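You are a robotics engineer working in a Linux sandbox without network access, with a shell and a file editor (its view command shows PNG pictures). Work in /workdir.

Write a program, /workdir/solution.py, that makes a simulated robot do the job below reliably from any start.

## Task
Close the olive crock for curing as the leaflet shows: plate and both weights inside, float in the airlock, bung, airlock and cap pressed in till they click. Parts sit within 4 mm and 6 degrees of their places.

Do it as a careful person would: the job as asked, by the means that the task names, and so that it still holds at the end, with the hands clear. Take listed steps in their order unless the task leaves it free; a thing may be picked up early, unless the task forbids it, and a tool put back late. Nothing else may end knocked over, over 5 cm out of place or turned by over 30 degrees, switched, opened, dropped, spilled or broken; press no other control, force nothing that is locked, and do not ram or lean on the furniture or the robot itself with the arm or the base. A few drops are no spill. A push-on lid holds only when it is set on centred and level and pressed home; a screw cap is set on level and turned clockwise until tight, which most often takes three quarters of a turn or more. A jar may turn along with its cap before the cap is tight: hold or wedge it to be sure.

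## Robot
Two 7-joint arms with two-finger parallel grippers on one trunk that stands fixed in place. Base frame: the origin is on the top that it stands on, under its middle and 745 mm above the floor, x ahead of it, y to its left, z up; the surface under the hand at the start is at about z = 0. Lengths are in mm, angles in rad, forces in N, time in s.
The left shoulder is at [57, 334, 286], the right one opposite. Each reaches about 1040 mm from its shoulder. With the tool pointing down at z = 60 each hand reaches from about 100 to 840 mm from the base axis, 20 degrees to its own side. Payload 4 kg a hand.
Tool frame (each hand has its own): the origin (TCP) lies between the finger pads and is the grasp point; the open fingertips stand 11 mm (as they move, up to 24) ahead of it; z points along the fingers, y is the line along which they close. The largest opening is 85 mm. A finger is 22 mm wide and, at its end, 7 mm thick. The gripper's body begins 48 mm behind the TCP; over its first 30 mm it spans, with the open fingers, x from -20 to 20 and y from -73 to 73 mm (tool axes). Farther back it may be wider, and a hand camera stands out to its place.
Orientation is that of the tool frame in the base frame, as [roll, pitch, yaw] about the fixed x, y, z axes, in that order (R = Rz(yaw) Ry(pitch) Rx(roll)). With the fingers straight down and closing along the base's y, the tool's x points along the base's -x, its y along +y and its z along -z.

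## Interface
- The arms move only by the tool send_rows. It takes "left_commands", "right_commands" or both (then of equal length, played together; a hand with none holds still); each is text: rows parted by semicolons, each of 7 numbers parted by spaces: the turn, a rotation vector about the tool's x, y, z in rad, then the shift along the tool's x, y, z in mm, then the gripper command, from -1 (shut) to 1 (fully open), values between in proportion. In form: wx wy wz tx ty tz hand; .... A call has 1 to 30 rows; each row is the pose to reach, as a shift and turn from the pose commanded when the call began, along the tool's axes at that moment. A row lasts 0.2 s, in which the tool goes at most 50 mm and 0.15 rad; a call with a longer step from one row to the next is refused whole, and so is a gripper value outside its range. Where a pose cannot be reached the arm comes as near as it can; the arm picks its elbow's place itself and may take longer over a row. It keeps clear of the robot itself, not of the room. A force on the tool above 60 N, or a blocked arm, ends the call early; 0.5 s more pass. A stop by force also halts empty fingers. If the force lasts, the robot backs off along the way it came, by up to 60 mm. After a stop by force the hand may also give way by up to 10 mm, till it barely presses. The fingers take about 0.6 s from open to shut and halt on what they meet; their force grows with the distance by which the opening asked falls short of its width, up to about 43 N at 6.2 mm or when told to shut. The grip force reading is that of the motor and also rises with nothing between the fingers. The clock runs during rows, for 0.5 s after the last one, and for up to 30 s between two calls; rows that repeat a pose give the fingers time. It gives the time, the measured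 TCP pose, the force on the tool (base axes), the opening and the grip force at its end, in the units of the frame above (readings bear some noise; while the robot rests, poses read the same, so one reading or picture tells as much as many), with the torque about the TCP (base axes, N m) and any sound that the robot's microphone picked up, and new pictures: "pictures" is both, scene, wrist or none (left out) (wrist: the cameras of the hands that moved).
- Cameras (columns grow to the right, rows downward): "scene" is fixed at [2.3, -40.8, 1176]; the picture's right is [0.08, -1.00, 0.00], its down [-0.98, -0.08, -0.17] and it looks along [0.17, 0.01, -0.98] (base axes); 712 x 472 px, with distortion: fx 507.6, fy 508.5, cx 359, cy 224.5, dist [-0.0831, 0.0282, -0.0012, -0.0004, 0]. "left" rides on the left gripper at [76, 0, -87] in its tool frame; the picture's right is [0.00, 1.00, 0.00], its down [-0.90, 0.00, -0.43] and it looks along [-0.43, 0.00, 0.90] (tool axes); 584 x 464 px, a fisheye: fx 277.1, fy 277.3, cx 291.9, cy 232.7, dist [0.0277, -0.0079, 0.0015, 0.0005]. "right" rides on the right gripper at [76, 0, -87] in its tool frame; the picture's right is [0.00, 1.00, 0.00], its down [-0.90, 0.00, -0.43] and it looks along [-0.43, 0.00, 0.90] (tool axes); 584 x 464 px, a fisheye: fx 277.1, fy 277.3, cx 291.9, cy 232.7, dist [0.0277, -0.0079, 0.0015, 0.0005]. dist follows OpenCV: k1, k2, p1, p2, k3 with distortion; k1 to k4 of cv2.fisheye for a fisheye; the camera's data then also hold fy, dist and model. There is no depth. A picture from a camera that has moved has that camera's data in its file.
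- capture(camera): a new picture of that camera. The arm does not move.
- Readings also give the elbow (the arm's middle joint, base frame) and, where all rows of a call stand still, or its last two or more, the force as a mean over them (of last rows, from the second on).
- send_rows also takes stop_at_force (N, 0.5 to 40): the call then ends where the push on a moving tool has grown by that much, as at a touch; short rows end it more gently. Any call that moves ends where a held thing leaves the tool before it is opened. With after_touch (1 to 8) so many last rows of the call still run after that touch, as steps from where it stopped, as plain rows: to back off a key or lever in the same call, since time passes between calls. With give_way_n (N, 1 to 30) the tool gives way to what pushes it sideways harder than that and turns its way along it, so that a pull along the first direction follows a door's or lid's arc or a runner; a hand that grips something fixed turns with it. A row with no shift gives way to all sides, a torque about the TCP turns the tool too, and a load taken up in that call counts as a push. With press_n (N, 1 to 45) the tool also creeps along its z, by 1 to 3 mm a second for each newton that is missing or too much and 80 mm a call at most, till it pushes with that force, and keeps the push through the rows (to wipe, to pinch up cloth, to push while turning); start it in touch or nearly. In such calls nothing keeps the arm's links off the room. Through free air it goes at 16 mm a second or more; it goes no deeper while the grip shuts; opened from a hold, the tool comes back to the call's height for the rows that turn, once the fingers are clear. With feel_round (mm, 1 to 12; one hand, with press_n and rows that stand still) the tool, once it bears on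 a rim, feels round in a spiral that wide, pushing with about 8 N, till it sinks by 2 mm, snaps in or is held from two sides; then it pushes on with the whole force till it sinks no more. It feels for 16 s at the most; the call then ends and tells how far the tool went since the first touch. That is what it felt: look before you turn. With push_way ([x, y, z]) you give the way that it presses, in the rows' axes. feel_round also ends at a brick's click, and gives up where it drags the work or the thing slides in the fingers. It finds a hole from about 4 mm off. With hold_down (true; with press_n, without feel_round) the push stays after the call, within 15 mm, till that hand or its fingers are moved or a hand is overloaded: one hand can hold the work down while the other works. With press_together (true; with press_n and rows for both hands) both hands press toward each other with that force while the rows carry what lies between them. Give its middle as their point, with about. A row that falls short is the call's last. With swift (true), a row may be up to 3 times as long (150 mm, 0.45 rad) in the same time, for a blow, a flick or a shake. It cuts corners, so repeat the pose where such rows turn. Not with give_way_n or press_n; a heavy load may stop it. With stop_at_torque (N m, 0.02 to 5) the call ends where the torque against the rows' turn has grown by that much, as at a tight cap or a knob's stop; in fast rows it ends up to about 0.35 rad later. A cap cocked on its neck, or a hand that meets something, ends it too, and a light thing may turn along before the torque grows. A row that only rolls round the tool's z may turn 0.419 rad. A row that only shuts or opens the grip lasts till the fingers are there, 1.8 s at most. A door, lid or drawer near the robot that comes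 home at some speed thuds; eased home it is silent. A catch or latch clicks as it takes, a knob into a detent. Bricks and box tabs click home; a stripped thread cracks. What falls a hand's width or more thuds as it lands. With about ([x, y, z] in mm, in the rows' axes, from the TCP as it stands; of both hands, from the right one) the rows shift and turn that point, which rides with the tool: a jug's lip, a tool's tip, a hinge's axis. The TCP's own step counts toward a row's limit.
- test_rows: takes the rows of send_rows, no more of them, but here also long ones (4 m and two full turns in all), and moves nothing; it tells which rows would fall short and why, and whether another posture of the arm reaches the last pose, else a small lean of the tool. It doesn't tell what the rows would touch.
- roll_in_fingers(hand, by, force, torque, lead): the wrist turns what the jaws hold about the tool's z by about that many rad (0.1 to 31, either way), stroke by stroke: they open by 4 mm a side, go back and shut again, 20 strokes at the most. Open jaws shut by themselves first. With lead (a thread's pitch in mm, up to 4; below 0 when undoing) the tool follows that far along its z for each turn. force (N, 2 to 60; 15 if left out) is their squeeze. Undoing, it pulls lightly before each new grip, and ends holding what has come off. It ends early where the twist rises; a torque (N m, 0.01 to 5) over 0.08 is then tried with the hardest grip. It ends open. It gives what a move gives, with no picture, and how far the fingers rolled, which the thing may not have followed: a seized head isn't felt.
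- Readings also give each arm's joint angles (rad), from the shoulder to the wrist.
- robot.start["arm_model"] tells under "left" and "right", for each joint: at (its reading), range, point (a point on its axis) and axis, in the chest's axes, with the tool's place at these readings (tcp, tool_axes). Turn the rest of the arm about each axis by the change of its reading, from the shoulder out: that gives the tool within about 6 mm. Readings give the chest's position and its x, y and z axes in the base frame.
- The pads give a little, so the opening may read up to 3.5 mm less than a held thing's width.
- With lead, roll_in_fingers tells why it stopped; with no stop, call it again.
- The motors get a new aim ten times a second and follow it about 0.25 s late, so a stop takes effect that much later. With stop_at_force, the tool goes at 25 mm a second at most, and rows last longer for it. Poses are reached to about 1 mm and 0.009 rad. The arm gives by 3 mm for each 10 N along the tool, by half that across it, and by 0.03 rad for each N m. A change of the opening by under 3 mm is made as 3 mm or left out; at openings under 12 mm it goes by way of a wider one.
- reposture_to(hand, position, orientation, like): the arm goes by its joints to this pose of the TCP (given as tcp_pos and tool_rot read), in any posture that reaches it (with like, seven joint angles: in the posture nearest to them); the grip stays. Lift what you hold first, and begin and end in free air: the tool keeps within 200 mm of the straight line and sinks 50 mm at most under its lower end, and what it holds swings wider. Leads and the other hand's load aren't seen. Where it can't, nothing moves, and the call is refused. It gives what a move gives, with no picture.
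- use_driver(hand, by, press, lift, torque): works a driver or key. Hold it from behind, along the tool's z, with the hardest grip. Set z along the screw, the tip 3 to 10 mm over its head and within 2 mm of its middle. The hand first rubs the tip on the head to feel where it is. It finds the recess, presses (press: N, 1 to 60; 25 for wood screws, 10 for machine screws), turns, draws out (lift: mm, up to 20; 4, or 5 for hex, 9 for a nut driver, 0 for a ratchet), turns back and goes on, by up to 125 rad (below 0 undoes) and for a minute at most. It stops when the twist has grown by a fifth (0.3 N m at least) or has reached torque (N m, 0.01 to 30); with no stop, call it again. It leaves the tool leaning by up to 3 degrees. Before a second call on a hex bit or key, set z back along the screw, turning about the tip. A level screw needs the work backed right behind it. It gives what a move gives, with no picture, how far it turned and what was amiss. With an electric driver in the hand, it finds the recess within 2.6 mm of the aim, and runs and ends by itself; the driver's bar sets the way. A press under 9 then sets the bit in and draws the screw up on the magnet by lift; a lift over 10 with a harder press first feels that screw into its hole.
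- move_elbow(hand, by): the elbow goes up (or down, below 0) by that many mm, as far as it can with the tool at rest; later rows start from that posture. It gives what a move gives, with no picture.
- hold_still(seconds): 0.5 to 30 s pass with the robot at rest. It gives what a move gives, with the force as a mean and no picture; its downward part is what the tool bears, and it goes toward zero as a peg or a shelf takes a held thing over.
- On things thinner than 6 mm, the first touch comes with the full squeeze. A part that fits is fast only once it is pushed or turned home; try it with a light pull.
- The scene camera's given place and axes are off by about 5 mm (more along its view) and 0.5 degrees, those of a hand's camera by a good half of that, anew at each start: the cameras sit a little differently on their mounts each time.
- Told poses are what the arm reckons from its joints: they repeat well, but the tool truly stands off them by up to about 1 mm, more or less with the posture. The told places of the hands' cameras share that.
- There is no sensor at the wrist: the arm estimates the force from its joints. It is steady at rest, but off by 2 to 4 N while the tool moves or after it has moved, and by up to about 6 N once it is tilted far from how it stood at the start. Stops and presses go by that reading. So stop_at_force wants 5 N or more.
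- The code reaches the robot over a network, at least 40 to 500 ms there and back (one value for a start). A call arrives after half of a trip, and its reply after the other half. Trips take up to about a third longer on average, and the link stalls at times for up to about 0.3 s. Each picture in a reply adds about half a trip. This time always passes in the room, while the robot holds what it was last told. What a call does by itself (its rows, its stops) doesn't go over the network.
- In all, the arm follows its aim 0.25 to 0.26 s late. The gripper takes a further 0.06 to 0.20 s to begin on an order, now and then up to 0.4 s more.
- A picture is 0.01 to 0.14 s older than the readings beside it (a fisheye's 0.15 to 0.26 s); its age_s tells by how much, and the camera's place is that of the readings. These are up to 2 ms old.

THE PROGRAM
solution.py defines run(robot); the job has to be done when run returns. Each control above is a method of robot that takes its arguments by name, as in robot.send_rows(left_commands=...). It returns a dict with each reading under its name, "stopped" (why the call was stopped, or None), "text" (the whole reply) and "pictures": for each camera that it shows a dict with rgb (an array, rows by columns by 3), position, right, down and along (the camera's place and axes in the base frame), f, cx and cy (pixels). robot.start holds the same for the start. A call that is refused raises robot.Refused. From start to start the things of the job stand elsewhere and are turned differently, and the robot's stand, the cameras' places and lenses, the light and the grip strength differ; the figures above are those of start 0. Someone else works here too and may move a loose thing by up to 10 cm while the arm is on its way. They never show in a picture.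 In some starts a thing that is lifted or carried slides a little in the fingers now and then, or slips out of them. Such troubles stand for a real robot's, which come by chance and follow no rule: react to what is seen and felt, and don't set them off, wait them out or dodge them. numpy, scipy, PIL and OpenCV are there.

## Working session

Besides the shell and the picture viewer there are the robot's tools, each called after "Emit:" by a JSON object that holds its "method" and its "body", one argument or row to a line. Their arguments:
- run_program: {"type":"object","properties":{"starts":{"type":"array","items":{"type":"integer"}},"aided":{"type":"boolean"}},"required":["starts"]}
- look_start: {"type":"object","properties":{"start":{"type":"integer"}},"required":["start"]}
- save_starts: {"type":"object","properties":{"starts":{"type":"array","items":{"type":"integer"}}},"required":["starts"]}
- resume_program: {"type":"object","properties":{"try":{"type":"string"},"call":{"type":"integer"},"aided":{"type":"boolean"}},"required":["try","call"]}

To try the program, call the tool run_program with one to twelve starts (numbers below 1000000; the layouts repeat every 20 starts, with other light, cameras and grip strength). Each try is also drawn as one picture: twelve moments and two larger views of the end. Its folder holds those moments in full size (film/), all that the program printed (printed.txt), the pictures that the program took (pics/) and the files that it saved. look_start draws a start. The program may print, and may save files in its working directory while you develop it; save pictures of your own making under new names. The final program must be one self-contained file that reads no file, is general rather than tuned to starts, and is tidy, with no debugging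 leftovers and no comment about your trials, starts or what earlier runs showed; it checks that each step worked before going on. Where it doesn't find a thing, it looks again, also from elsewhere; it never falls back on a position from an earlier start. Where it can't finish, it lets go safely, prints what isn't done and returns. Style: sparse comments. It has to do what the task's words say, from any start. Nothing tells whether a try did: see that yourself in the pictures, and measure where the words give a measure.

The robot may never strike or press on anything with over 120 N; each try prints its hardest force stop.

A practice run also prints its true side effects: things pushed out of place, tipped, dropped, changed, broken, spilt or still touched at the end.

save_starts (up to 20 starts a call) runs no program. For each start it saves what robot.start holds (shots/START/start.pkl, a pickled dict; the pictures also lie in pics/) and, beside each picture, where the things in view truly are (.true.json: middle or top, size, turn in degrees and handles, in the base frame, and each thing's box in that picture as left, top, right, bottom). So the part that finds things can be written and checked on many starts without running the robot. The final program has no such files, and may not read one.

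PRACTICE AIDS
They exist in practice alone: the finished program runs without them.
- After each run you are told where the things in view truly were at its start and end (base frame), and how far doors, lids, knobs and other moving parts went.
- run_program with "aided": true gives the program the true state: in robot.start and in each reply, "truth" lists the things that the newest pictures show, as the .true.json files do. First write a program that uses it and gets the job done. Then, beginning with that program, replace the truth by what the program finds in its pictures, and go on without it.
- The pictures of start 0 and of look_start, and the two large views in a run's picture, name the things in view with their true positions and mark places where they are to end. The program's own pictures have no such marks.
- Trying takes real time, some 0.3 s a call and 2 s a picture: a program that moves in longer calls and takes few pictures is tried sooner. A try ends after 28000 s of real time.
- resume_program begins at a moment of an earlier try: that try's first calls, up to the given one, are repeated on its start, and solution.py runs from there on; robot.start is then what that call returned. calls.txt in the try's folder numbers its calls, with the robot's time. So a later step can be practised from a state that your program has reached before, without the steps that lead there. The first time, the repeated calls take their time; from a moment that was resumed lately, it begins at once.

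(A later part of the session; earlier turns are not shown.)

View /workdir/view/ends050.png

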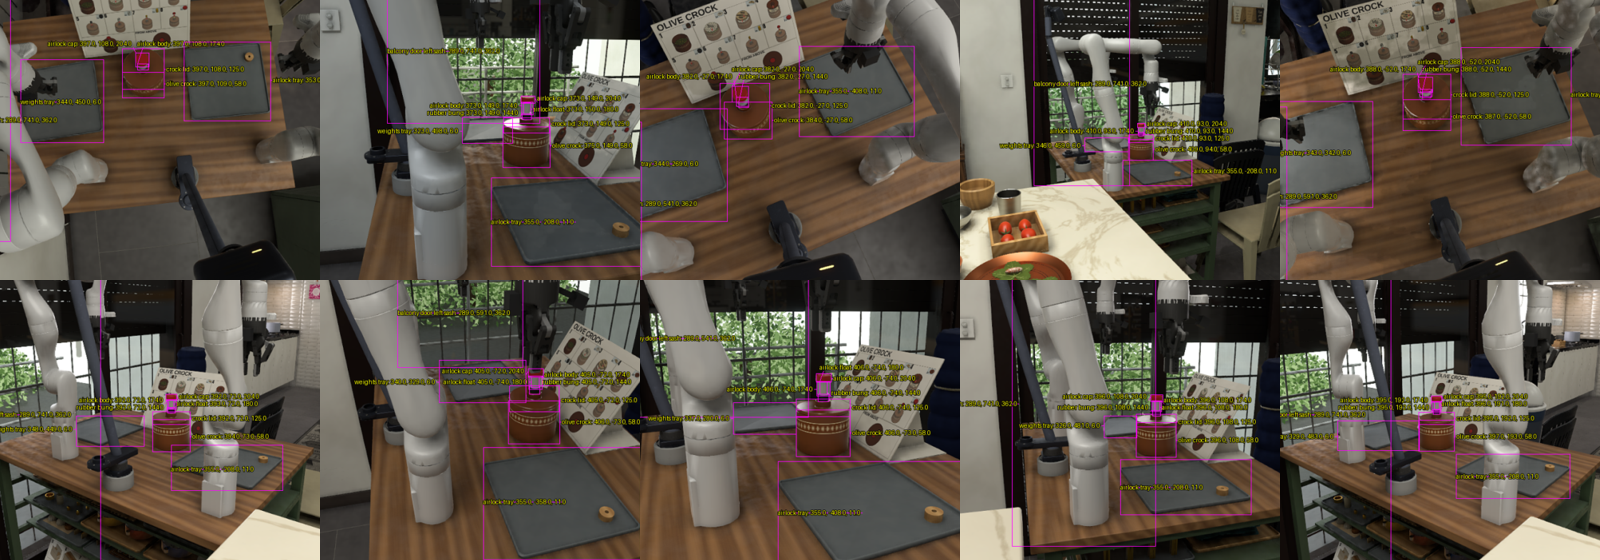

